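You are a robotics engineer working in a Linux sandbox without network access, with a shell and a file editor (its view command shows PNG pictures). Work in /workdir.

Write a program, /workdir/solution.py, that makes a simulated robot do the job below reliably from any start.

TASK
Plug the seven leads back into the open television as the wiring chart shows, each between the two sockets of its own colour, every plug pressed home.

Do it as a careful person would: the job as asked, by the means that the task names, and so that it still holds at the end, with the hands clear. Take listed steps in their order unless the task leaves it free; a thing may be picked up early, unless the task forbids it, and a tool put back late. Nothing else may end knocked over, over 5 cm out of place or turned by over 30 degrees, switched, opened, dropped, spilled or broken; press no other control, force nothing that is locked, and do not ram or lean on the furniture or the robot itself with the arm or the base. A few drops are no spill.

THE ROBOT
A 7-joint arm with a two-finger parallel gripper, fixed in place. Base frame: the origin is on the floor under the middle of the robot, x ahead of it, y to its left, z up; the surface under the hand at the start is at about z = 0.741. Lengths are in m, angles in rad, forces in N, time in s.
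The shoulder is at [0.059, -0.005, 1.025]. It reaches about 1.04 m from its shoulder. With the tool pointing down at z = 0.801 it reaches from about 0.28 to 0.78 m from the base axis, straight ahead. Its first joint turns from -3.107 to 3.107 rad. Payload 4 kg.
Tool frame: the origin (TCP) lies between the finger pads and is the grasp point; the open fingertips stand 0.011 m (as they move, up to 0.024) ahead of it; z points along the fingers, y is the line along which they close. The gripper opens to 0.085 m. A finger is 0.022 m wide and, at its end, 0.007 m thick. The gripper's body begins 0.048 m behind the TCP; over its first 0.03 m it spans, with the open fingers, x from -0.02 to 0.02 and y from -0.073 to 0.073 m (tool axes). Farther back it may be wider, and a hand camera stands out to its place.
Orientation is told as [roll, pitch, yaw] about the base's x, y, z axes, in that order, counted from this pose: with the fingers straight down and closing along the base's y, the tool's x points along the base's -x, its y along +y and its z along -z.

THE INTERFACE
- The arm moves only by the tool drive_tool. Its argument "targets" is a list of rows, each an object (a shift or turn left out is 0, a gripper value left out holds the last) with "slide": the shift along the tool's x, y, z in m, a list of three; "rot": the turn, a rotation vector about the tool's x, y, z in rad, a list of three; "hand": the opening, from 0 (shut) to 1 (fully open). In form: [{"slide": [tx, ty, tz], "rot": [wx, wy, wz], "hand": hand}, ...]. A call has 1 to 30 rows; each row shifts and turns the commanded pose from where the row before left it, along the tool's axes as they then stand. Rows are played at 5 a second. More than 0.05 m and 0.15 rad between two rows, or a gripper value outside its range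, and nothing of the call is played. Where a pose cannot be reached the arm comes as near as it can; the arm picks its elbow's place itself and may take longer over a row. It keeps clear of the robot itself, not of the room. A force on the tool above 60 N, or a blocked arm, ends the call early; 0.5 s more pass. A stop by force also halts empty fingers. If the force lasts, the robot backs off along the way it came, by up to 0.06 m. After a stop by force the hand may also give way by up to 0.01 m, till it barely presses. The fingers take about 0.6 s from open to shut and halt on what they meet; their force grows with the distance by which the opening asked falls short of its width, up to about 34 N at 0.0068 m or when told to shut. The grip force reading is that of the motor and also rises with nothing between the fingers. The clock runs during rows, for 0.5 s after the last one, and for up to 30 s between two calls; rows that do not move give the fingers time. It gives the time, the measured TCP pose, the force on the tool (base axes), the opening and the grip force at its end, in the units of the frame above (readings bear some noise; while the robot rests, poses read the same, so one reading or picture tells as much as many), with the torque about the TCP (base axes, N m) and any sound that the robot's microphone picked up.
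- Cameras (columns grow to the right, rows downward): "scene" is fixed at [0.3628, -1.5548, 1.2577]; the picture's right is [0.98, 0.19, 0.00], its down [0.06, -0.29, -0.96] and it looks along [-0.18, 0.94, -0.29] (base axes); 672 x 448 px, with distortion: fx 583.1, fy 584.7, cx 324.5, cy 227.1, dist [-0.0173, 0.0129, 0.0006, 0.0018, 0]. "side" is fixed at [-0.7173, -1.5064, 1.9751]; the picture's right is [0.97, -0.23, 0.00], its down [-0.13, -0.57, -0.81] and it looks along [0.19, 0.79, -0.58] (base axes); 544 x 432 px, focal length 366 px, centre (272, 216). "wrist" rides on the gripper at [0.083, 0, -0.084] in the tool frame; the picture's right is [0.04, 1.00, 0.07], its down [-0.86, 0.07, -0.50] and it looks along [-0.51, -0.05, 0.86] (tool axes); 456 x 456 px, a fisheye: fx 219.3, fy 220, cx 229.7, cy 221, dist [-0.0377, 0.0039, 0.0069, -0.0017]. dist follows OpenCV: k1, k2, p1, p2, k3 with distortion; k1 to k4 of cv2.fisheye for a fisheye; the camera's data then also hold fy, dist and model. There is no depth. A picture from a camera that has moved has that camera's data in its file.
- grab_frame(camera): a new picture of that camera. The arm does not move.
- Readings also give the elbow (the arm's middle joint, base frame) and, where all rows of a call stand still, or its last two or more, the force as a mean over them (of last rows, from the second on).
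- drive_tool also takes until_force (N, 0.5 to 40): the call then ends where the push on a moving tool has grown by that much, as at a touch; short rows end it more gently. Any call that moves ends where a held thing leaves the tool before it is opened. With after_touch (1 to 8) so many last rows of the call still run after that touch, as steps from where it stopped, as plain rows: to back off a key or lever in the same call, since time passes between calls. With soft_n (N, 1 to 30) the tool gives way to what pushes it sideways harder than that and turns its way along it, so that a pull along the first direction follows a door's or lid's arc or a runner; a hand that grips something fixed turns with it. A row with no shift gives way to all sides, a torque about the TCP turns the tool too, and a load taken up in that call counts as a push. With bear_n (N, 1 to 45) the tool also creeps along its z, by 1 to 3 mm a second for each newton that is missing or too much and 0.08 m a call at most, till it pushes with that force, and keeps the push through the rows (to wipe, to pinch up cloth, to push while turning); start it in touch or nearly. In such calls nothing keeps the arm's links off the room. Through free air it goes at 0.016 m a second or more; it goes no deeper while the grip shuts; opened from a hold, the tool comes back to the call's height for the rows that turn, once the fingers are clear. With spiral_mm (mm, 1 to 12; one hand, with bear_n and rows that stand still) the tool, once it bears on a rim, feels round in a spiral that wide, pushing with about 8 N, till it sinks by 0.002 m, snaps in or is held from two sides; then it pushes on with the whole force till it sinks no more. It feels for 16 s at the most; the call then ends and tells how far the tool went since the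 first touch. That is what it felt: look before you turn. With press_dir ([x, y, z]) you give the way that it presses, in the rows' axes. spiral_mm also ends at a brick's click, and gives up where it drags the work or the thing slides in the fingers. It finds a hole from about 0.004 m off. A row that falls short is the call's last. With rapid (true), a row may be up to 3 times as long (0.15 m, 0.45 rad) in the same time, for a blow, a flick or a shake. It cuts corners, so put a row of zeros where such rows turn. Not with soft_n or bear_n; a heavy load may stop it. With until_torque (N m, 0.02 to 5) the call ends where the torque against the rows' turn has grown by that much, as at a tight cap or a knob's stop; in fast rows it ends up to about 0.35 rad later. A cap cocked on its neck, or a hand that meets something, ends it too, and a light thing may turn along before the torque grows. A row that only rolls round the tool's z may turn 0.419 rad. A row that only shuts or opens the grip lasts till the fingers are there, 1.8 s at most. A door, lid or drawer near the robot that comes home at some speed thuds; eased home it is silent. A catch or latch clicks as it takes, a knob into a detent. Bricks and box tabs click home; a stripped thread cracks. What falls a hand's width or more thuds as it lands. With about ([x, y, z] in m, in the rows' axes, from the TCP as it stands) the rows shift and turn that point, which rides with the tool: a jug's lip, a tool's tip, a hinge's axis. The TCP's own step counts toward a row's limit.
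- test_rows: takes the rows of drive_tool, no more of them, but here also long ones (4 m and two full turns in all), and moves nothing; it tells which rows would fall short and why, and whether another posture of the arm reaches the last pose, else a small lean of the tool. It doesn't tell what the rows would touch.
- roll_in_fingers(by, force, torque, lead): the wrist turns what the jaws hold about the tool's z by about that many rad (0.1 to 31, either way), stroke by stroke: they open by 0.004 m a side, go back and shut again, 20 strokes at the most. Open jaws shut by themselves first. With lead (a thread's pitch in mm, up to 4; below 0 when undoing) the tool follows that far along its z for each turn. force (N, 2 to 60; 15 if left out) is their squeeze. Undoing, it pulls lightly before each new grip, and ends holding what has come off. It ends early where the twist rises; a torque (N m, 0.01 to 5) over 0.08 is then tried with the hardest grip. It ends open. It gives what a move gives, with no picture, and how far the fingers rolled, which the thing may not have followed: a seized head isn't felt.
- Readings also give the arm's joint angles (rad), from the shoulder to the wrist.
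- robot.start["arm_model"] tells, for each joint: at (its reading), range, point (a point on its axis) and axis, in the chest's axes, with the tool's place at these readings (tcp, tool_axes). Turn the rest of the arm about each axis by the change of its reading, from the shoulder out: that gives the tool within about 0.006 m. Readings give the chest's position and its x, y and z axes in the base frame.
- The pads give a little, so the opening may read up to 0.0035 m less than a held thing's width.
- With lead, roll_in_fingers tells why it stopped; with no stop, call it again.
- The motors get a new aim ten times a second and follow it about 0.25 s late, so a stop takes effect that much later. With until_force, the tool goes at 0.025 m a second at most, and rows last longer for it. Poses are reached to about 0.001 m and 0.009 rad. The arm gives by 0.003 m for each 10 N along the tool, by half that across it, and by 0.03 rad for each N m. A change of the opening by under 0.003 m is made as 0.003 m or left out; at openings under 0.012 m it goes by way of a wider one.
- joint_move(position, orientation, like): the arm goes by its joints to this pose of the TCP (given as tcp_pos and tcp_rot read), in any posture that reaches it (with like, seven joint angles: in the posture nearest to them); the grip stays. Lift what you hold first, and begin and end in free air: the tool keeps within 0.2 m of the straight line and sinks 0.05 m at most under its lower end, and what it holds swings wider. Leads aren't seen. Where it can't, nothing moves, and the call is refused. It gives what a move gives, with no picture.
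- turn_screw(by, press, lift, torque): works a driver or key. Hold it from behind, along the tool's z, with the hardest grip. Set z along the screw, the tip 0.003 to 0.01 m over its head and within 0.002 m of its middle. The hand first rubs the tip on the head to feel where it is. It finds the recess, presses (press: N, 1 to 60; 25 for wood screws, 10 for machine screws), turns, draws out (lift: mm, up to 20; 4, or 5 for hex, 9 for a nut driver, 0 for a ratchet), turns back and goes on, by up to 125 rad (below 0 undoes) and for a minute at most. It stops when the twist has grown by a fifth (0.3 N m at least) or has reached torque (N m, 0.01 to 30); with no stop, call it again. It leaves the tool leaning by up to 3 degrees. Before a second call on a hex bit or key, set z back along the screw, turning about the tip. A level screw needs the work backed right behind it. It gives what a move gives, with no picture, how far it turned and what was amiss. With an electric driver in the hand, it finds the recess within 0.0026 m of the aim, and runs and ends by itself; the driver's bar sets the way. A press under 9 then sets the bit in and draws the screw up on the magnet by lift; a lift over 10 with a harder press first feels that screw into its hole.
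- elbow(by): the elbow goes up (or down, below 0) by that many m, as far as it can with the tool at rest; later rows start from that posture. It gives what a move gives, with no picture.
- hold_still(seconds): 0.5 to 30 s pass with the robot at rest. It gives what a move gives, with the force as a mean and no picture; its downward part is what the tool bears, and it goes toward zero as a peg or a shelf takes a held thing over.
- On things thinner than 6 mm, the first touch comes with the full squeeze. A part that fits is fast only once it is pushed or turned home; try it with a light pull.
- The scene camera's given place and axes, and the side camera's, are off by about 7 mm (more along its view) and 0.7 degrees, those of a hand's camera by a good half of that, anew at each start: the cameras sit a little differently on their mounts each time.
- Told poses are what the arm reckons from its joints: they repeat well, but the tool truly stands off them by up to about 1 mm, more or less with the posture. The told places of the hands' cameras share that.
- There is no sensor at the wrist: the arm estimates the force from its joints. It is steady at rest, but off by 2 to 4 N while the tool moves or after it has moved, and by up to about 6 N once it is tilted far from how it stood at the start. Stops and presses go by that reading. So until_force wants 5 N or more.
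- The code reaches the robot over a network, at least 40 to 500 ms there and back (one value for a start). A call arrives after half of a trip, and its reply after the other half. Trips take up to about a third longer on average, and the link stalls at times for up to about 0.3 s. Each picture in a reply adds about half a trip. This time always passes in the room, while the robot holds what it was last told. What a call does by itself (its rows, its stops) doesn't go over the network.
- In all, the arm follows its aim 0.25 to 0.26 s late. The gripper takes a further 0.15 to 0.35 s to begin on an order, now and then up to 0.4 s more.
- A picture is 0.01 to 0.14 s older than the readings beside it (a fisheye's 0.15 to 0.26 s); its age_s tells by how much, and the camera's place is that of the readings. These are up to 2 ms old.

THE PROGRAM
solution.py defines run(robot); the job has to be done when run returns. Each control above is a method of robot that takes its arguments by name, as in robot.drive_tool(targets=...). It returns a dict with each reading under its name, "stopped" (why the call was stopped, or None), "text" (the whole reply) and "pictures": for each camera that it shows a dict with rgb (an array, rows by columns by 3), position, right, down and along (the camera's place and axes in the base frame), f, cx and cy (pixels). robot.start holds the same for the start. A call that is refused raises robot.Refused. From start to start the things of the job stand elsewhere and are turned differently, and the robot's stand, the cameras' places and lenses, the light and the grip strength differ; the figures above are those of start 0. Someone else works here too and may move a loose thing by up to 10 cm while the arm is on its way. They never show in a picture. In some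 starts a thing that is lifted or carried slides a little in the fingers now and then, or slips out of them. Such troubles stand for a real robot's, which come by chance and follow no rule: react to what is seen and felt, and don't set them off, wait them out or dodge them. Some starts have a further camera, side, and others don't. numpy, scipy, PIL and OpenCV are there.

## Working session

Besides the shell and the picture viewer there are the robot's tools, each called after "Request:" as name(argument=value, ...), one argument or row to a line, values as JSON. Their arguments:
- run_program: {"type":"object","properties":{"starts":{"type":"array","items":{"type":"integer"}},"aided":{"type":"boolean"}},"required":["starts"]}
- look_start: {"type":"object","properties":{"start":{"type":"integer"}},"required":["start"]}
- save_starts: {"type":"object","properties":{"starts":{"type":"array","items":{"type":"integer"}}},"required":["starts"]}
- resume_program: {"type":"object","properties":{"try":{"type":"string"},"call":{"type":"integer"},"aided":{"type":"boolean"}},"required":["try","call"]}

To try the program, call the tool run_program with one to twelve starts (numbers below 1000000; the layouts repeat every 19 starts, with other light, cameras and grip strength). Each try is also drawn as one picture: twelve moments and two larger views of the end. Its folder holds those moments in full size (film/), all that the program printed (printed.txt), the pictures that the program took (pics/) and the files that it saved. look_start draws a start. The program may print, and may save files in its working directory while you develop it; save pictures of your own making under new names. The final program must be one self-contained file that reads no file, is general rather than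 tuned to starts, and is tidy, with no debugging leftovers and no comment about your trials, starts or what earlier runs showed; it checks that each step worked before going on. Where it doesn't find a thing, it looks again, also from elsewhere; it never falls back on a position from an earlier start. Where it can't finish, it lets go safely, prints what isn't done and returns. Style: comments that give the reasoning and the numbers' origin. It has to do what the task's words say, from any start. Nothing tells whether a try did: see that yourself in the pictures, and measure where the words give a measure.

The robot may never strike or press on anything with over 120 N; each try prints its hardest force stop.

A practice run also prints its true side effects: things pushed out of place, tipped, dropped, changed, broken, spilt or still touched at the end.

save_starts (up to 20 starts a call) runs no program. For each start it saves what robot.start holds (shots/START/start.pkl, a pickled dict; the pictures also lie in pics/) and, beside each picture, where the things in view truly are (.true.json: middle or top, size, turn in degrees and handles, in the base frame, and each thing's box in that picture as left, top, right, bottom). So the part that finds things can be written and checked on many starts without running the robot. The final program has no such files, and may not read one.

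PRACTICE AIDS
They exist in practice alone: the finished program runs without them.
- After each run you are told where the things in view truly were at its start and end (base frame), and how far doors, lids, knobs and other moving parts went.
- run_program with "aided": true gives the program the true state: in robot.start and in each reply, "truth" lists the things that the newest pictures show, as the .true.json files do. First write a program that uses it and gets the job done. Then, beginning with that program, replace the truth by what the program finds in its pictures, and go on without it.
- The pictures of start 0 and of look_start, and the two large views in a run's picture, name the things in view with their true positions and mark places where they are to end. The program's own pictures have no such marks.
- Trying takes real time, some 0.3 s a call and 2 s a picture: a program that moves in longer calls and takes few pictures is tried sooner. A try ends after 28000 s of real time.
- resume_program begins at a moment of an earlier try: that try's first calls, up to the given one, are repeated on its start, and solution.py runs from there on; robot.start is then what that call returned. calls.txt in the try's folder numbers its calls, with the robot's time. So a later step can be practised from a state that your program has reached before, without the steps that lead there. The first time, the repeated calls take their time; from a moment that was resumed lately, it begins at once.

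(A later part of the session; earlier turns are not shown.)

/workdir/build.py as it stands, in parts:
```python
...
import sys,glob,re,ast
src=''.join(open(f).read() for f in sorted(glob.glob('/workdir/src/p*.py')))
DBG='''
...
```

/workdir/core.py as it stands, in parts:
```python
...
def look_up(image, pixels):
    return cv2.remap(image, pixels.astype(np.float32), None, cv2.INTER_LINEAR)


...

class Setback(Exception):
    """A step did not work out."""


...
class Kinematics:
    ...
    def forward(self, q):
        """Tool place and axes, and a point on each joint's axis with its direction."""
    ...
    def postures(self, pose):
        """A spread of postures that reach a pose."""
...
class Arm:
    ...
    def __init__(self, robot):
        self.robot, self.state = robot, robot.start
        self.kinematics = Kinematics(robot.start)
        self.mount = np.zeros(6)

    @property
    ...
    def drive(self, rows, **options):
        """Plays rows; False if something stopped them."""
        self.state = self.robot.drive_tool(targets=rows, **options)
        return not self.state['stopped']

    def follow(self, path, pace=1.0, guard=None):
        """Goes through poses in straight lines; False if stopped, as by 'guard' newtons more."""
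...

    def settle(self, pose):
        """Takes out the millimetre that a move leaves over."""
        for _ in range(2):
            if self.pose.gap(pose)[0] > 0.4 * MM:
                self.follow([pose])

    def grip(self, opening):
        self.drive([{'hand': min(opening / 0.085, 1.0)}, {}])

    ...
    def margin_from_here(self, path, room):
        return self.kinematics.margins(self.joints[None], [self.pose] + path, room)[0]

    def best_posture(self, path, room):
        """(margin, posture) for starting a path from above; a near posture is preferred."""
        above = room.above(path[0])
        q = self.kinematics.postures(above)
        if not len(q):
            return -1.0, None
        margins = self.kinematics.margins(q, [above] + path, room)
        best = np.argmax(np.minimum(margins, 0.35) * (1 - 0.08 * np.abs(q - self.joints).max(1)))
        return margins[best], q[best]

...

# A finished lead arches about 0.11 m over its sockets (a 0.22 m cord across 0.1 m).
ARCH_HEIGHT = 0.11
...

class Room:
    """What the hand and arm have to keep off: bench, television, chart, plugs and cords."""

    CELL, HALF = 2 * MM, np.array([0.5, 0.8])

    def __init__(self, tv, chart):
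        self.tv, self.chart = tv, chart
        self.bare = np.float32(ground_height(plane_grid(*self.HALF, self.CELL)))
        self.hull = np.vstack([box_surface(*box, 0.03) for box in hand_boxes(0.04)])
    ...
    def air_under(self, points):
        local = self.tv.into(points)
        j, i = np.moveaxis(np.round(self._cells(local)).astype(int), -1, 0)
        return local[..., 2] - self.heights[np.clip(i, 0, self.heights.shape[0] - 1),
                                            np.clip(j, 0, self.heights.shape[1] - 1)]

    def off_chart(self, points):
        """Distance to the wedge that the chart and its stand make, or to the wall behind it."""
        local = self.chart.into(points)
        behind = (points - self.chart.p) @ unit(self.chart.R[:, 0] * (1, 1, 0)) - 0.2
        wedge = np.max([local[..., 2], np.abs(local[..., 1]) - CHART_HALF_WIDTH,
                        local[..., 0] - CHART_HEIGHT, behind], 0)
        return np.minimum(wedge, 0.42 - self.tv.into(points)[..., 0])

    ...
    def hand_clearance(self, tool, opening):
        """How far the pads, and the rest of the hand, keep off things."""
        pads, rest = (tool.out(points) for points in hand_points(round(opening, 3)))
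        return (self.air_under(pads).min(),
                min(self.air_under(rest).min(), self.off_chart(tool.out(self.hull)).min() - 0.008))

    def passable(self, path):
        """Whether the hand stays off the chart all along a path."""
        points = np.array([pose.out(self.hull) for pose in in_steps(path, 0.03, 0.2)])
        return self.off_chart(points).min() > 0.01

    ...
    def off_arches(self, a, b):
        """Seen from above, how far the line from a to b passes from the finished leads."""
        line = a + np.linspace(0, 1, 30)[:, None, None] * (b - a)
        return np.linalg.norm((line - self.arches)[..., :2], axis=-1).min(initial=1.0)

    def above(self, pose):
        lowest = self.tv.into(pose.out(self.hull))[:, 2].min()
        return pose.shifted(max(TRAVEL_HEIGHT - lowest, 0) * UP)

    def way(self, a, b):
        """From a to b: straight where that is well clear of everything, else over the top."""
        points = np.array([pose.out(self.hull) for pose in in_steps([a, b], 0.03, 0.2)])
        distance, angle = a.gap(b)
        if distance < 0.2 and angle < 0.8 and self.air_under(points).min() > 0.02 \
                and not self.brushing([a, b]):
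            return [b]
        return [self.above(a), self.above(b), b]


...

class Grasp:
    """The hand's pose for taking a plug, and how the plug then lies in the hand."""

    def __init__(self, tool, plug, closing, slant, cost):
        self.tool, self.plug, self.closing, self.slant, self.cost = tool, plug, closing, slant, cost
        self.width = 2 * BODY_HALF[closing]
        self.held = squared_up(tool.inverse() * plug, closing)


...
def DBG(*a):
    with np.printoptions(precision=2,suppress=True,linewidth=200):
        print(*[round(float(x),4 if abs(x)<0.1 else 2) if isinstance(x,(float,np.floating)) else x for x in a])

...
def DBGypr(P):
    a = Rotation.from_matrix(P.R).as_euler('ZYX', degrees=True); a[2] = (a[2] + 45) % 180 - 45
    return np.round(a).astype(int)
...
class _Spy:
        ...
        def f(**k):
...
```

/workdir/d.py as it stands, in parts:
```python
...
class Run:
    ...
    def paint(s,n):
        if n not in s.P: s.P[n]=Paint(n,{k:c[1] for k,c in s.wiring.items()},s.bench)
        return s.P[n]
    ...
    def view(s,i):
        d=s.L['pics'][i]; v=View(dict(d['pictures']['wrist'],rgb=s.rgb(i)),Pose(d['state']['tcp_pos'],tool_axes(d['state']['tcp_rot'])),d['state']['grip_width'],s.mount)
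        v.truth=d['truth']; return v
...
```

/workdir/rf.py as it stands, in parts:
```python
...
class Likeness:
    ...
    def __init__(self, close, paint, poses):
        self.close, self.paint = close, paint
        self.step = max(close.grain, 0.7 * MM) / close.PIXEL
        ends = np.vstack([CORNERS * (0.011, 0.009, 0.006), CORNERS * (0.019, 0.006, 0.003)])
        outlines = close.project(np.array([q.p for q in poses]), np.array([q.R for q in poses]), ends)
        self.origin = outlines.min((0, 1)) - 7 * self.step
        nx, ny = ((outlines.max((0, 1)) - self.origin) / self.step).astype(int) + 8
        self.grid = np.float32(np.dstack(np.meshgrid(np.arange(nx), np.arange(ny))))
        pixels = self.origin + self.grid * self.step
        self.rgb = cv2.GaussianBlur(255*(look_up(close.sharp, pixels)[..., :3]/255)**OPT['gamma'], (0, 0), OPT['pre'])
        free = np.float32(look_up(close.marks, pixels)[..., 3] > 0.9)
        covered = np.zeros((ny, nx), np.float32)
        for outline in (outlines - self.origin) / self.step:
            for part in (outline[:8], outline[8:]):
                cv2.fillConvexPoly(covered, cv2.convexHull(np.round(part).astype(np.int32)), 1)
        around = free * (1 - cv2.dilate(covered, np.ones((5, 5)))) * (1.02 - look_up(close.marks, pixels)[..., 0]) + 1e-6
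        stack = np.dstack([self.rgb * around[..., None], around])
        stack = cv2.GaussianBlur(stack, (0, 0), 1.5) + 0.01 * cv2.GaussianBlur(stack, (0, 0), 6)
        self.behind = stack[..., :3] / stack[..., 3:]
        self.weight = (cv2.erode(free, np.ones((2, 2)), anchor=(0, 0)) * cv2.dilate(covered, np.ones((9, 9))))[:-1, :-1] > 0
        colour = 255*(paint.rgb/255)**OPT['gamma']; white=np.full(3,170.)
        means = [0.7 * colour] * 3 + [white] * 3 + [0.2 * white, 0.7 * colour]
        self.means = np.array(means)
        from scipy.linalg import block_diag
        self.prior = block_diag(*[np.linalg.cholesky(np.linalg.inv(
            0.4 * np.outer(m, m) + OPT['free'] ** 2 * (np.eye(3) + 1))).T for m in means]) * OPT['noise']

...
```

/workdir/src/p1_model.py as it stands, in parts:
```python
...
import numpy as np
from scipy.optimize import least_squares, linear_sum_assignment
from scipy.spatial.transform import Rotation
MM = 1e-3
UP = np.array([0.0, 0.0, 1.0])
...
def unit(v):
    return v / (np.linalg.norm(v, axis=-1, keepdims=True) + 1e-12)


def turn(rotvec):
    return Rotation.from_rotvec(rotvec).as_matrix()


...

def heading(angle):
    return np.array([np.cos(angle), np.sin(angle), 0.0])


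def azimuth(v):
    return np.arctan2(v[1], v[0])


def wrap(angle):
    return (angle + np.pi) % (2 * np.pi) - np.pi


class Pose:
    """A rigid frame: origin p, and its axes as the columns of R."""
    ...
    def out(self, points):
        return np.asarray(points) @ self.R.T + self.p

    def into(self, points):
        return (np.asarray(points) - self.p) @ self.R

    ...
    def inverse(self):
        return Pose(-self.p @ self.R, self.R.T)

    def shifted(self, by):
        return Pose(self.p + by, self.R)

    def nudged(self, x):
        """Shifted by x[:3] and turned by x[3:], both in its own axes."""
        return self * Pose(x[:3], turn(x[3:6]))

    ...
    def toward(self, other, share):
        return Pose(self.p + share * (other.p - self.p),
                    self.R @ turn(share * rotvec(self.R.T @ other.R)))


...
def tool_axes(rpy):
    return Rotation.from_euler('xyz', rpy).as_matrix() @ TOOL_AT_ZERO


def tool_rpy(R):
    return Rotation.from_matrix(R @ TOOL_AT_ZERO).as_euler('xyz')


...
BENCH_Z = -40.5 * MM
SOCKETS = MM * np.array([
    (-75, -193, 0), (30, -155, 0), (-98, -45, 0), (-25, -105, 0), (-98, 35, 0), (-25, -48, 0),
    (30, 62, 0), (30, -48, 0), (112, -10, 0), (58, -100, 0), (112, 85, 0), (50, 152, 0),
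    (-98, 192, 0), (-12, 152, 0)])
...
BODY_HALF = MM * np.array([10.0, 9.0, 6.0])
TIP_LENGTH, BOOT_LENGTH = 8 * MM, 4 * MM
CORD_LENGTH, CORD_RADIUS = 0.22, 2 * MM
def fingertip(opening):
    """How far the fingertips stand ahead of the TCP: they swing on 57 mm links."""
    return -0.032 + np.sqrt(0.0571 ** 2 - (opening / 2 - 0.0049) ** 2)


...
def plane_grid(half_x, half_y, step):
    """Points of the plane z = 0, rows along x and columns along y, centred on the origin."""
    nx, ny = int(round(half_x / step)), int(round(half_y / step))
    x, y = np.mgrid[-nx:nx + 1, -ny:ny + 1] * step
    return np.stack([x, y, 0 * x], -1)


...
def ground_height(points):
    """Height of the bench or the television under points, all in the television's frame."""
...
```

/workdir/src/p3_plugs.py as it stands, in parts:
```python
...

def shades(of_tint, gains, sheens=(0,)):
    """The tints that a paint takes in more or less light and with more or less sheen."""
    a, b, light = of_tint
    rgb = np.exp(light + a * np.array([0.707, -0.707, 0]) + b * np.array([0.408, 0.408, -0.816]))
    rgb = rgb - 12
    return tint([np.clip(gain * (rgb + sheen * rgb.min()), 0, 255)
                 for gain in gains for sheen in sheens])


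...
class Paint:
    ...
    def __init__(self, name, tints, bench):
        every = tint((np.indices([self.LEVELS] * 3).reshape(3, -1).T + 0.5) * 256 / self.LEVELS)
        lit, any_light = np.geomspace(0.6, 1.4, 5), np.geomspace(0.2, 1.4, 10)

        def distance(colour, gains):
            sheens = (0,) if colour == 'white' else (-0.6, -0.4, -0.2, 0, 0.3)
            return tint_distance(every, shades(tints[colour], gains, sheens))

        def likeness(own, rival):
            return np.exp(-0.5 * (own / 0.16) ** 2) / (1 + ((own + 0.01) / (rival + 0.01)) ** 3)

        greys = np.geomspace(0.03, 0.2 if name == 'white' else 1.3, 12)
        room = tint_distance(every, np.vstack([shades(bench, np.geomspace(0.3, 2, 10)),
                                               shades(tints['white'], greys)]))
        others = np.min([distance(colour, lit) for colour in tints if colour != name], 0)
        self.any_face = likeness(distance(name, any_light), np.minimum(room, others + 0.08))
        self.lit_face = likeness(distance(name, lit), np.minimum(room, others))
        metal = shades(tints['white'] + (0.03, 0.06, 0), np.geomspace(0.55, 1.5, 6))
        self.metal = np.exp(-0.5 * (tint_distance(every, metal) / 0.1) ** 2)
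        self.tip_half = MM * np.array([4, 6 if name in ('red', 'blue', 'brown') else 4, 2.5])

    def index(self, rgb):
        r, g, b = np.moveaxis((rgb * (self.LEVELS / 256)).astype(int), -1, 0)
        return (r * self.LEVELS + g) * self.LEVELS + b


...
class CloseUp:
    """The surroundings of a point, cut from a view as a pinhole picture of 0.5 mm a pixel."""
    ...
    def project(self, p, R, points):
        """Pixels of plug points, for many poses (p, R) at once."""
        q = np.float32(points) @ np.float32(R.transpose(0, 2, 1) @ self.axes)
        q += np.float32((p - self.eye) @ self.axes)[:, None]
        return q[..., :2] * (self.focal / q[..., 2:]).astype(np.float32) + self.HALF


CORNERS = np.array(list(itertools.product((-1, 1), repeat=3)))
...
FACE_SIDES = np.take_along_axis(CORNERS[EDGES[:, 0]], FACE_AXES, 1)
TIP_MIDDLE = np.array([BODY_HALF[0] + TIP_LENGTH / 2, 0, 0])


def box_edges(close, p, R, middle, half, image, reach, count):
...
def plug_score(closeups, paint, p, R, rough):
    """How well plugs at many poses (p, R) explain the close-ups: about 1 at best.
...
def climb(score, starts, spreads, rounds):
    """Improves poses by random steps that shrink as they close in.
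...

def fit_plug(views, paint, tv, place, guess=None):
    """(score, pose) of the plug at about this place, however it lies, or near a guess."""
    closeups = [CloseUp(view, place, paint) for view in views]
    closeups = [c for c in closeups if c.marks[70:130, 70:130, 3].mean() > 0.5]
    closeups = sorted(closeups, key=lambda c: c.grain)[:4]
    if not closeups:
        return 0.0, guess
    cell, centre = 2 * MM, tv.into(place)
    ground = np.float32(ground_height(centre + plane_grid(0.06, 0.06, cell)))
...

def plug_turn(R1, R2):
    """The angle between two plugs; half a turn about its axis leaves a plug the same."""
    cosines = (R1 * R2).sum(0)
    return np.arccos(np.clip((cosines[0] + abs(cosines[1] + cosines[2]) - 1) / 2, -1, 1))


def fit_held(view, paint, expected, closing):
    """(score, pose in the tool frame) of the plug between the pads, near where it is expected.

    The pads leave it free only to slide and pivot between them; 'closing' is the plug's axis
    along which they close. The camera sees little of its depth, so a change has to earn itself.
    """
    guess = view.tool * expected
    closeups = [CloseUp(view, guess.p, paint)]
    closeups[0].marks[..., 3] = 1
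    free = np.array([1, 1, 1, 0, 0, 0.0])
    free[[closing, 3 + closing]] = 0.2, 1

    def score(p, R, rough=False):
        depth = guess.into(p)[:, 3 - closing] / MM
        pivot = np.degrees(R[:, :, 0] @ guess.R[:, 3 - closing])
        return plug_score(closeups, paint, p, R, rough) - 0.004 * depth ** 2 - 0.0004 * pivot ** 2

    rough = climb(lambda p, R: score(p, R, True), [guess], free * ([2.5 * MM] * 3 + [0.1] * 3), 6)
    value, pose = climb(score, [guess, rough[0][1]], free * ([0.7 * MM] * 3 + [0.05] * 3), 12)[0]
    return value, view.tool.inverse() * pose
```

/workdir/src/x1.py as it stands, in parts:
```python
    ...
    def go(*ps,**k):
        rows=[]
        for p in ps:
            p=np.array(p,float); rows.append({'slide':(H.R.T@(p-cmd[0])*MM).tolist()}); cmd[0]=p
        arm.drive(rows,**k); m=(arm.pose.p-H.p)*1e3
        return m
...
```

```bash
cd /workdir; cp -r src src_v1; python3 - <<'E'
import re
def sub(path, old, new):
    s=open(path).read(); assert s.count(old)==1,(path,old,s.count(old)); open(path,'w').write(s.replace(old,new))
sub('src/p1_model.py','''def heading(angle):''','''def shortest_turn(a, b):
    """The turn that takes the unit vector a to b."""
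    return turn(unit(np.cross(a, b)) * np.arccos(np.clip(np.dot(a, b), -1, 1)))


def heading(angle):''')
p='src/p3_plugs.py'
sub(p,'''def shades(of_tint, gains, sheens=(0,)):
    """The tints that a paint takes in more or less light and with more or less sheen."""
    a, b, light = of_tint
    rgb = np.exp(light + a * np.array([0.707, -0.707, 0]) + b * np.array([0.408, 0.408, -0.816]))
    rgb = rgb - 12
''','''def colour_of(a_tint):
    return np.exp(a_tint @ np.array([[0.707, -0.707, 0], [0.408, 0.408, -0.816], [1, 1, 1]])) - 12


def shades(a_tint, gains, sheens=(0,)):
    """The tints that a paint takes in more or less light and with more or less sheen."""
    rgb = colour_of(a_tint)
''')
sub(p,'''        self.tip_half = MM''','''        self.rgb = colour_of(tints[name])
        self.tip_half = MM''')
s=open(p).read(); i=s.index('def fit_plug(')
s=s[:i]+'''def plug_turn(R1, R2):
    """The angle between two plugs; half a turn about its axis leaves a plug the same."""
    cosines = (R1 * R2).sum(0)
    return np.arccos(np.clip((cosines[0] + abs(cosines[1] + cosines[2]) - 1) / 2, -1, 1))


def close_ups(views, place, paint):
    """The four nearest views that show a place."""
    closeups = [CloseUp(view, place, paint) for view in views]
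    closeups = [c for c in closeups if c.marks[82:118, 82:118, 3].mean() > 0.5]
    return sorted(closeups, key=lambda c: c.grain)[:4]


def outline_fit(closeups, paint, tv, place, guess=None):
    """(score, pose) of the plug at about this place, however it lies, or near a guess."""
    cell, centre = 2 * MM, tv.into(place)
    ground = np.float32(ground_height(centre + plane_grid(0.06, 0.06, cell)))
    ground = cv2.erode(ground, np.ones((3, 3)))

    def score(p, R, rough=False):
        # A plug cannot sink into what it lies on, and it seldom hangs over it.
        points = tv.into(PLUG_HULL @ R.transpose(0, 2, 1) + p[:, None])
        under = look_up(ground, np.clip((points - centre)[..., 1::-1] / cell + 30, 0, 60))
        air = (points[..., 2] - under).min(1) / MM
        unlikely = 0.02 * np.maximum(-air - 1.5, 0) + 0.004 * np.clip(air - 1.5, 0, 10)
        return plug_score(closeups, paint, p, R, rough) - unlikely

    if guess is None:
        angles = list(itertools.product(range(0, 360, 20), (0, 25, 55), (0, 45, 90, 135)))
        R = Rotation.from_euler('ZYX', angles, degrees=True).as_matrix()
        shifts = MM * np.array([(0, 0, 0), (0, 0, -5), (4, 0, -2), (-4, 0, -2), (0, 4, -2),
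                                (0, -4, -2)])
        scores = np.array([score(np.tile(place + s, (len(R), 1)), R, True) for s in shifts])
        starts = []
        for k in np.argsort(-scores.max(0))[:60]:
            if all(plug_turn(R[k], start.R) > 0.6 for start in starts):
                starts.append(Pose(place + shifts[scores[:, k].argmax()], R[k]))
    else:
        starts = [guess] * 2
    rough = climb(lambda p, R: score(p, R, True), starts[:6], [2.5 * MM] * 3 + [0.18] * 3, 8)
    return climb(score, [pose for _, pose in rough[:3]], [0.8 * MM] * 3 + [0.08] * 3, 14)[0]


# The corners of a box's faces, in order round each, by axis and side.
QUADS = np.array([[np.flatnonzero(CORNERS[:, axis] == side) for side in (-1, 1)]
                  for axis in range(3)])[..., [0, 1, 3, 2]]


class Sketch:
    """Compares a close-up, pixel by pixel, with a drawn plug near the given poses.

    Each face is drawn in one shade, which is fitted, since the light is not known. The ground
    behind the plug is filled in from around it.
    """

    def __init__(self, close, paint, poses):
        self.close = close
        self.parts = [(TIP_MIDDLE, paint.tip_half), (np.zeros(3), BODY_HALF),
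                      MM * np.array([(-12, 0, 0), (2, 3, 3)]),            # boot
                      MM * np.array([(-17, 0, 0), (3, 1.7, 1.7)])]        # the cord's straight end
        self.step = max(close.grain, 0.7 * MM) / close.PIXEL
        outlines = close.project(np.array([q.p for q in poses]), np.array([q.R for q in poses]),
                                 MM * np.vstack([CORNERS * (11, 9, 6), CORNERS * (19, 6, 3)]))
        self.origin = outlines.min((0, 1)) - 7 * self.step
        outlines = np.round((outlines - self.origin) / self.step).astype(np.int32)
        self.grid = np.float32(np.indices(outlines.max((0, 1)) + 8).T)
        pixels = np.ascontiguousarray(self.origin + self.grid * self.step)
        self.rgb = cv2.GaussianBlur(look_up(close.sharp, pixels), (0, 0), 0.5)[..., :3]
        painted, _, _, free = np.moveaxis(look_up(close.marks, pixels), -1, 0)
        free, covered = np.float32(free > 0.9), np.zeros(free.shape, np.float32)
        for outline in outlines.reshape(-1, 8, 2):
            cv2.fillConvexPoly(covered, cv2.convexHull(outline), 1)
        around = free * (1 - cv2.dilate(covered, np.ones((5, 5)))) * (1.02 - painted) + 1e-6
        sums = np.dstack([self.rgb * around[..., None], around])
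        sums = cv2.GaussianBlur(sums, (0, 0), 1.5) + 0.01 * cv2.GaussianBlur(sums, (0, 0), 6)
        self.ground = sums[..., :3] / sums[..., 3:]
        free = cv2.erode(free, np.ones((2, 2)), anchor=(0, 0))
        self.used = (free * cv2.dilate(covered, np.ones((9, 9))))[:-1, :-1] > 0
        self.unexplained = (self._features(self.rgb - self.ground) ** 2).sum()
        # A face may be much lighter or darker than expected, but its hue is off by little.
        metal, body = np.full(3, 170.0), 0.7 * paint.rgb
        self.shades = np.float32([metal] * 3 + [body] * 3 + [0.2 * metal, body])
        self.stiffness = 12 * block_diag(*[
            np.linalg.cholesky(np.linalg.inv(0.4 * np.outer(s, s) + 200 * (np.eye(3) + 1))).T
            for s in self.shades])

    def _features(self, image):
        """Steps between neighbours, which soft shadows hardly change, and a little of the level."""
        at = image[:-1, :-1][self.used]
        return np.vstack([at / 4, image[1:, :-1][self.used] - at, image[:-1, 1:][self.used] - at])

    def _faces(self, pose, middle, half, blur):
        """How much of each pixel the three near faces of a box cover."""
        corners = self.close.project(pose.p[None], pose.R[None], middle + CORNERS * half)[0]
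        eye = pose.into(self.close.eye) - middle
        quads = ((corners - self.origin) / self.step)[QUADS[np.arange(3), (eye > 0).astype(int)]]
        normals = unit((np.roll(quads, -1, 1) - quads)[..., ::-1] * (1, -1))
        normals *= np.sign((normals * (quads.mean(1)[:, None] - quads)).sum(-1))[..., None]
        inside = self.grid @ np.float32(normals.reshape(12, 2).T)
        inside -= np.float32((normals * quads).sum(-1).ravel())
        s = np.tanh(inside * np.float32(0.8 / blur))
        return (np.maximum(s[..., 0::4] + s[..., 2::4], 0) * np.float32((np.abs(eye) > half) / 4)
                * np.maximum(s[..., 1::4] + s[..., 3::4], 0))

    def misfit(self, pose, blur):
        layers = [self._faces(pose, middle, half, blur) for middle, half in self.parts]
        layers[2:] = [layer.sum(-1, keepdims=True) for layer in layers[2:]]
        left = np.float32(1)
        for layer in layers if pose.into(self.close.eye)[0] > 0 else layers[::-1]:     # near to far
            total = layer.sum(-1, keepdims=True)
            layer *= np.minimum(left / (total + 1e-6), 1)
            left = np.maximum(left - total, 0)
        A = self._features(np.dstack(layers))
        b = self._features(self.rgb - left * self.ground) - A @ self.shades
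        change = np.linalg.solve(np.kron(A.T @ A, np.eye(3)) + self.stiffness.T @ self.stiffness,
                                 (A.T @ b).ravel())
        return np.append(b - A @ np.float32(change.reshape(-1, 3)), self.stiffness @ change)


def descend(misfit, steps):
    """Gauss-Newton from zero, with slopes taken over the given steps. Returns (cost, x)."""
    x = np.zeros(len(steps))
    errors = misfit(x)
    for _ in range(12):
        J = np.array([misfit(x + step) - errors for step in np.diag(steps)])
        move = -np.linalg.solve(J @ J.T * (1 + 0.01 * np.eye(len(x))), J @ errors)
        move *= steps / max(1, np.abs(move).max() / 12)
        better, at = min(((misfit(x + k * move), x + k * move) for k in (1, 2.2)),
                         key=lambda tried: tried[0] @ tried[0])
        if better @ better > 0.999 * (errors @ errors):
            break
        errors, x = better, at
    return errors @ errors, x


def sketch_fit(closeups, paint, guesses, axes, spreads):
    """(misfit, pose) of the plug that is drawn most like the close-ups, near one of the guesses.

    The misfit is the share of the pictures' contrast that stays unexplained. 'spreads' tells how
    far off a guess may well be, along and about the given axes.
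    """
    sketches = [Sketch(close, paint, guesses) for close in closeups]
    scale = np.sqrt(sum(sketch.unexplained for sketch in sketches) + 1)

    def moved(guess, x):
        return Pose(guess.p + axes @ x[:3], turn(axes @ x[3:6]) @ guess.R)

    def misfit(guess, x):
        pose, blur = moved(guess, x), np.exp(x[6])
        return np.concatenate([sketch.misfit(pose, blur) / scale for sketch in sketches]
                              + [0.06 * x / (*spreads, 0.5)])

    found = []
    for guess in guesses:
        cost, x = descend(functools.partial(misfit, guess),
                          np.array([0.1 * MM] * 3 + [0.01] * 3 + [0.03]))
        found.append((cost, moved(guess, x)))
    return min(found, key=lambda f: f[0])


def fit_plug(views, paint, tv, place):
    """(merit, pose) of the plug at about this place: its outline's score less its misfit."""
    closeups = close_ups(views, place, paint)
    if not closeups:
        return -1.0, Pose(place, np.eye(3))
    score, pose = outline_fit(closeups, paint, tv, place)
    if score < 0.3:
        return -1.0, pose
    # The outline tells the roll and the pitch least well, so they are tried again.
    level = Pose(pose.p, turn(azimuth(pose.R[:, 0]) * UP))
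    guesses = [pose] + [level.nudged([0, 0, 0, roll, 0, 0]) for roll in np.arange(4) * np.pi / 4]
    loosely = [0.01] * 3 + [1.0] * 3
    _, pose = sketch_fit(closeups, paint, guesses, np.eye(3), loosely)
    misfit, pose = sketch_fit(closeups, paint, [pose], np.eye(3), loosely)
    DBG('   fit', len(closeups), score, misfit, tv.into(pose.p) * 1e3, DBGypr(tv.inverse() * pose))
    return score - misfit, pose


def track_plug(view, paint, tv, guess):
    """(misfit, pose) of a plug that may have slid a little. One view tells nothing of its height."""
    closeups = [CloseUp(view, guess.p, paint)]
    _, rough = outline_fit(closeups, paint, tv, guess.p, guess)
    ray = rough.p - view.camera.p
    slid = Pose(rough.p + ray * (guess.p[2] - rough.p[2]) / ray[2], guess.R)
    return sketch_fit(closeups, paint, [guess, slid], np.eye(3),
                      (5 * MM, 5 * MM, 0.3 * MM, 0.05, 0.05, 0.2))


def fit_held(view, paint, held):
    """(misfit, pose in the tool frame) of the plug between the pads, near where it was.

    The camera sees next to nothing of its depth, so a shift is taken to lie along its axis.
    """
    guess, closing = view.tool * held, np.argmax(np.abs(held.R[1]))
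    closeup = CloseUp(view, guess.p, paint)
    closeup.marks[..., 3] = 1
    spreads = np.array([3 * MM, 0.2 * MM, 0.2 * MM, 0.005, 0.005, 0.005])
    spreads[[closing, 3 + closing]] = MM, 0.03
    misfit, pose = sketch_fit([closeup], paint, [guess], guess.R, spreads)
    return misfit, view.tool.inverse() * pose


'''
s=s.replace('''TIP_MIDDLE = np.array([BODY_HALF[0] + TIP_LENGTH / 2, 0, 0])
''','''TIP_MIDDLE = np.array([BODY_HALF[0] + TIP_LENGTH / 2, 0, 0])
PLUG_HULL = np.vstack([CORNERS * BODY_HALF, TIP_MIDDLE + CORNERS[4:] * (4, 5, 2.5) * MM])
''')
open(p,'w').write(s)
sub('src/p1_model.py','from scipy.optimize','from scipy.linalg import block_diag\nfrom scipy.optimize')
E
cat > ed.py <<'E'
def sub(path, old, new):
    path='/workdir/src/'+{'1':'p1_model','2':'p2_scene','3':'p3_plugs','4':'p4_arm','5':'p5_plan','6':'p6_job'}.get(str(path),path)+'.py'
    s=open(path).read(); assert s.count(old)==1,(path,old,s.count(old)); open(path,'w').write(s.replace(old,new))
def cut(path, a, b, new):
    path='/workdir/src/'+{'1':'p1_model','2':'p2_scene','3':'p3_plugs','4':'p4_arm','5':'p5_plan','6':'p6_job'}.get(str(path),path)+'.py'
    s=open(path).read(); i=s.index(a); j=s.index(b,i+1) if b else len(s); open(path,'w').write(s[:i]+new+s[j:])
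E
python3 - <<'E'
from ed import *
cut(4,'    def settle(','    def grip(','')
sub(4,'''        self.state = self.robot.drive_tool(targets=rows, **options)
''','''        self.state = self.robot.drive_tool(targets=rows, **options)
        self.snapped |= 'snap' in str(self.state.get('heard'))
''')
sub(4,'''        self.mount = np.zeros(6)
''','''        self.mount = np.zeros(6)    # how far the wrist camera sits off its told place
        self.snapped = False        # whether a plug has been heard to snap in
''')
cut(4,'    def best_posture(',None,'''    def postures_for(self, path, room):
        """(margin, posture) for starting a path from above: roomy and near ones first."""
        above = room.above(path[0])
        q = self.kinematics.postures(above)
        if not len(q):
            return []
        margins = self.kinematics.margins(q, [above] + path, room)
        merit = np.minimum(margins, 0.35) * (1 - 0.08 * np.abs(q - self.joints).max(1))
        return [(margins[k], q[k]) for k in np.argsort(-merit) if margins[k] > 0]

    def change_posture(self, posture, room):
        """Goes by the joints to a posture, unless the hand would swing into the chart."""
        p, R = self.kinematics.forward(np.linspace(self.joints, posture, 12))[:2]
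        if not room.passable(list(map(Pose, p, R))):
            return False
        try:
            self.state = self.robot.joint_move(
                position=p[-1].tolist(), orientation=tool_rpy(R[-1]).tolist(), like=list(posture))
        except self.robot.Refused:
            DBG('   refused', posture)
            return False
        return True

    def get_ready(self, path, room):
        """Takes the empty hand to a path's start, in a posture that can follow all of it."""
        def direct():
            way = room.way(self.pose, path[0])
            clear = room.passable([self.pose] + way)
            return self.margin_from_here(way + path, room) if clear else -1, way

        margin, way = direct()
        if margin < 0.15:
            better = [q for m, q in self.postures_for(path, room) if m > margin + 0.05]
            DBG('   posture', margin, len(better))
            if better:
                self.rise(room)
                if not any(self.change_posture(q, room) for q in better[:6]):
                    self.change_posture(NEUTRAL, room)
                    self.change_posture(better[0], room)
                margin, way = direct()
        return margin > 0 and self.follow(way)

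    def rise(self, room):
        """Goes up to travelling height, or as far as the joints allow."""
        for share, top in itertools.product((1, 0.6, 0.3), (room.above, room.raised)):
            up = self.pose.toward(top(self.pose), share)
            if self.margin_from_here([up], room) > 0 and room.passable([self.pose, up]):
                return self.follow([up])
        return False


''')
sub(4,'''class Setback(Exception):''','''# Every joint mid-range: the hand points down from well above the bench, its camera ahead.
NEUTRAL = [0.0, 0.1, 0.0, 1.6, 0.0, 1.3, 0.0]


class Setback(Exception):''')
cut(5,'# A finished lead arches','class Room','''# Heights over the sockets. A finished lead arches this high (a 0.22 m cord across 0.1 m); the
# empty hand travels over the arches; a carried lead's free plug clears the seated plugs.
ARCH_HEIGHT, TRAVEL_HEIGHT, CARRY_HEIGHT = 0.11, 0.17, 0.25
# With one plug seated and the cord stretched out, the other lies this far from the socket.
DRAPE_REACH = 0.2
# A plug is brought to a stand this far over the place where it is to go.
HOVER = 0.03


''')
cut(5,'    def above(self, pose):','    def way(','''    def raised(self, pose):
        lowest = self.tv.into(pose.out(self.hull))[:, 2].min()
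        return pose.shifted(max(TRAVEL_HEIGHT - lowest, 0) * UP)

    def above(self, pose):
        """The pose at travelling height from which the hand comes down to this one."""
        top = self.raised(eased(pose))
        for _ in range(10):
            if self.off_chart(top.out(self.hull)).min() < 0.03:
                top = top.shifted(-0.02 * self.tv.R[:, 0])
        return top

''')
sub(5,'''class Room:''','''def upright(R):
    return shortest_turn(R[:, 2], -UP) @ R


def eased(pose):
    """The hand turned as suits the wrist up high: pointing down, and outward when far out."""
    tilt = np.clip(2.5 * (np.hypot(*pose.p[:2]) - 0.55), 0, 0.7)
    z = np.sin(tilt) * heading(azimuth(pose.p)) - np.cos(tilt) * UP
    return Pose(pose.p, shortest_turn(-UP, z) @ upright(pose.R))


class Room:''')
sub(5,'distance < 0.2 and angle','distance < 0.25 and angle')
cut(5,'class Grasp:',None,'''# The hand's pose for taking a plug, the plug's in the tool frame, the width that the pads close
# on and how far they open for it.
Grasp = collections.namedtuple('Grasp', 'cost plug tool held width opening')


def squared_up(held, closing):
    """A plug's pose in the tool frame once the pads have centred it and turned it flat."""
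    across = held.R[:, closing] * np.sign(held.R[1, closing])
    return Pose(held.p * (1, 0, 1), shortest_turn(across, (0, 1, 0)) @ held.R)


def opening_for(tool, width, room):
    """The wider of two openings with which the hand fits round a thing, or None."""
    if room.hand_clearance(tool, width)[0] > 0.5 * MM:
        for opening in (width + 0.016, width + 0.008):
            pads, rest = room.hand_clearance(tool, opening)
            if pads > 0.5 * MM and rest > 0.005:
                return opening
    return None


def grasps(plug, room):
    """Ways to take a plug from behind, by either pair of its faces, fit for plugging it in.

    The hand slants against the plug's axis: enough to keep its back off the ground now, and as
    little as may be, since it leans by as much over the socket. Up to 48 degrees the camera has
    room under it there; for a steeper slant the camera has to be on the side of the cord.
    """
    along = plug.R[:, 0]
    level = unit(UP - along[2] * along)
    for closing, side, (camera, slants) in itertools.product(
            (1, 2), (1, -1), ((1, range(18, 49, 3)), (-1, range(45, 67, 3)))):
        face, width = side * plug.R[:, 3 - closing], 2 * BODY_HALF[closing]
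        roll = np.arctan2(np.cross(face, level) @ along, face @ level)
        if abs(roll) > np.radians(65) and along[2] > -0.8:
            continue
        # The closing pads turn a plug flat from 15 degrees off, so the hand need not roll fully.
        # The lower they reach past the plug's axis, the less it can pivot between them.
        skews = set(np.clip(roll, -limit, limit) for limit in (0, 0.13, 0.26, 0.39))
        options = [((slant / 0.52) ** 2 + (skew / 0.22) ** 2 + (rise / 6 + np.sin(slant) / 2) ** 2,
                    slant, skew, rise * MM)
                   for slant, skew, rise in itertools.product(np.radians(slants), skews, range(-2, 9))
                   if rise < 11 * np.cos(slant) - 1.5]
        for cost, slant, skew, rise in sorted(options):
            up = turn(skew * along) @ face
            z = np.cos(slant) * along - np.sin(slant) * up
            x = camera * (np.sin(slant) * along + np.cos(slant) * up)
            # The leading corner of a pad (11 mm from its middle) stays 2 mm short of the
            # body's front, which comes to rest on the socket.
            end = plug.p + (BODY_HALF[0] - 0.002 - 0.011 * np.sin(slant)) * along + rise * up
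            tool = Pose(end - fingertip(width) * z, np.array([x, np.cross(z, x), z]).T)
            opening = opening_for(tool, width, room)
            if opening:
                held = squared_up(tool.inverse() * plug, closing)
                yield Grasp(cost + 1.0 * (opening < width + 0.01), plug, tool, held, width, opening)
                break


def hauls(plug, room):
    """Ways to take a plug, or the cord behind it, from above, only to lay it somewhere better."""
    ahead = azimuth(plug.R[:, 0])
    across = np.abs(heading(ahead + np.pi / 2) @ plug.R) @ BODY_HALF * 2
    for (back, width), yaw in itertools.product(((0, across), (0.028, 2 * CORD_RADIUS)), (0, np.pi)):
        hand = eased(Pose(plug.out((-back, 0, 0)), tool_axes((0, 0, ahead + yaw))))
        for dip in (5, 3, 1, -1):
            tool = hand.shifted(-dip * MM * UP - fingertip(width) * hand.R[:, 2])
            opening = opening_for(tool, width, room)
            if opening:
                yield Grasp(50 * back - 0.3 * dip, plug, tool, tool.inverse() * plug, width, opening)
                break


def seat(tv, socket, flip):
    """A plug's pose when it is home; it fits either way round."""
    R = turn(flip * np.pi * UP) @ turn((0, np.pi / 2, 0))
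    return tv * Pose(SOCKETS[socket] + BODY_HALF[0] * UP, R)


def both_ways(angle):
    """A turn the short way round and the long."""
    short = wrap(angle)
    return short, short - np.copysign(2 * np.pi, short)


def drapes(first, second, room):
    """(cost, pose): where a lead seated in the first socket can have its free plug lie, best first.

    A plug laid out along its slot's direction lies square on its side, as the cord is then
    not twisted. It needs even ground, and the second socket should lie on that side too.
    """
    tv, found = room.tv, []
    patch = plane_grid(0.03, 0.03, 0.005).reshape(-1, 3) + (DRAPE_REACH, 0, 0)
    for side, veer in itertools.product((1, -1), np.radians(range(-30, 31, 6))):
        way = Pose(SOCKETS[first], turn((side * np.pi / 2 + veer) * UP))
        local = way.out(patch)
        air = room.air_under(tv.out(local))
        height = BODY_HALF[1] - np.median(air[patch[:, 0] >= DRAPE_REACH])
        lying = tv * way * Pose((DRAPE_REACH, 0, height), turn((np.pi / 2, 0, 0)))
        swing = abs(wrap(azimuth(SOCKETS[second] - SOCKETS[first]) - azimuth(way.R[:, 0])))
        cost = (veer / 0.2) ** 2 + 0.5 * swing + 3.0 * (air.max() < 0.03)
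        cost += 6 * np.mean(air < air.max() - 0.005) + 1.0 * (np.ptp(air) > 0.005)
        # The bench may end 2 cm in front of the television.
        cost += 150 * max(-0.125 - local[:, 0].min(), 0)
        cost += 100 * max(0.05 - room.off_chart(tv.out(local)).min(), 0)
        cost += 100 * max(0.04 - room.off_arches(tv.out(SOCKETS[first]), lying.p), 0)
        found.append((cost, lying))
    return sorted(found, key=lambda drape: drape[0])


def berths(near, room):
    """(cost, pose): where a free lead's plug can be laid beside the television, best first."""
    tv, found = room.tv, []
    strip = plane_grid(0.15, 0.03, 0.005) - (0.12, 0, 0)
    for x, y, side in itertools.product((0.16, 0.2), (0.3, 0.33, 0.36, 0.39), (1, -1)):
        lying = tv * Pose((x, side * y, BENCH_Z + BODY_HALF[2]), np.eye(3))
        cost = 5 * np.linalg.norm(lying.p - near) + 2.0 * (room.air_under(lying.out(strip)).min() < 0)
        found.append((cost + 100 * max(0.06 - room.off_chart(lying.p), 0), lying))
    return sorted(found, key=lambda berth: berth[0])


def holding(held, place, R):
    """The hand's pose that has the held plug at a place."""
    return Pose(place - R @ held.p, R)


def free_route(start, held, home, room, trail, landing, yaw):
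    """The hand's way with a lead whose other plug lies at 'trail' and is to land at 'landing'.

    Returns three stretches: lifting the lead, swinging it over and laying it down.
    """
    def aloft(place, height, share):
        place = place + (height - room.tv.into(place)[2]) * UP
        return holding(held, place, eased(Pose(place, turn(share * yaw * UP) @ start.R)).R)

    # Rising toward the lead's other end peels it off the bench instead of dragging it about.
    plug = (start * held).p
    top = plug + 0.45 * (trail - plug)
    lift = [start.shifted(0.02 * UP), aloft(top, CARRY_HEIGHT, 0)]
    # The stiff cord loops out behind a plug: its far tip hangs 0.06 m back and 0.2 m down.
    end = home * held.inverse()
    touch = landing + 0.06 * unit((upright(end.R) @ held.R[:, 0]) * (1, 1, 0)) + 0.2 * UP
    swing = [aloft(top + s * (touch - top), CARRY_HEIGHT, s) for s in (0.25, 0.5, 0.75, 1)]
    swing.append(aloft(touch, room.tv.into(touch)[2], 1))
    # Coming down early leaves the free plug where it landed; the level end draws the cord straight.
    over = home.p + HOVER * UP
    low = over + 0.3 * (landing - over) * (1, 1, 0) + 0.03 * UP
    lay = [holding(held, low, swing[-1].toward(end, 0.7).R), holding(held, over, end.R)]
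    return lift, swing, lay


def tethered_route(start, held, home, anchor, orbit, yaw):
    """The hand's way with a plug on its cord round the seated one, in the same three stretches.

    On the way the plug comes within 0.12 m of it, so that the cord arches clear of the boards.
    """
    end = home * held.inverse()
    plug, over = (start * held).p - anchor, home.p + HOVER * UP - anchor
    radii = (np.hypot(*plug[:2]), 0.12, 0.11 - 0.015 * abs(orbit), np.hypot(*over[:2]))
    unturned = Pose(start.p, turn(-yaw * UP) @ end.R)
    route = []
    for s in np.linspace(0.125, 1, 8):
        radius = np.interp(s, (0, 0.3, 0.6, 1), radii)
        height = np.interp(s, (0, 0.25, 0.875, 1), (plug[2] + 0.025, 0.075, 0.075, over[2]))
        progress = np.interp(s, (0.15, 0.875), (0, 1))
        R = turn(progress * yaw * UP) @ start.toward(unturned, s).R
        place = anchor + radius * heading(azimuth(plug) + progress * orbit) + height * UP
        route.append(holding(held, place, R))
    return [start.shifted(0.02 * UP)], [], route


''')
E
```

```text
(no output)
```

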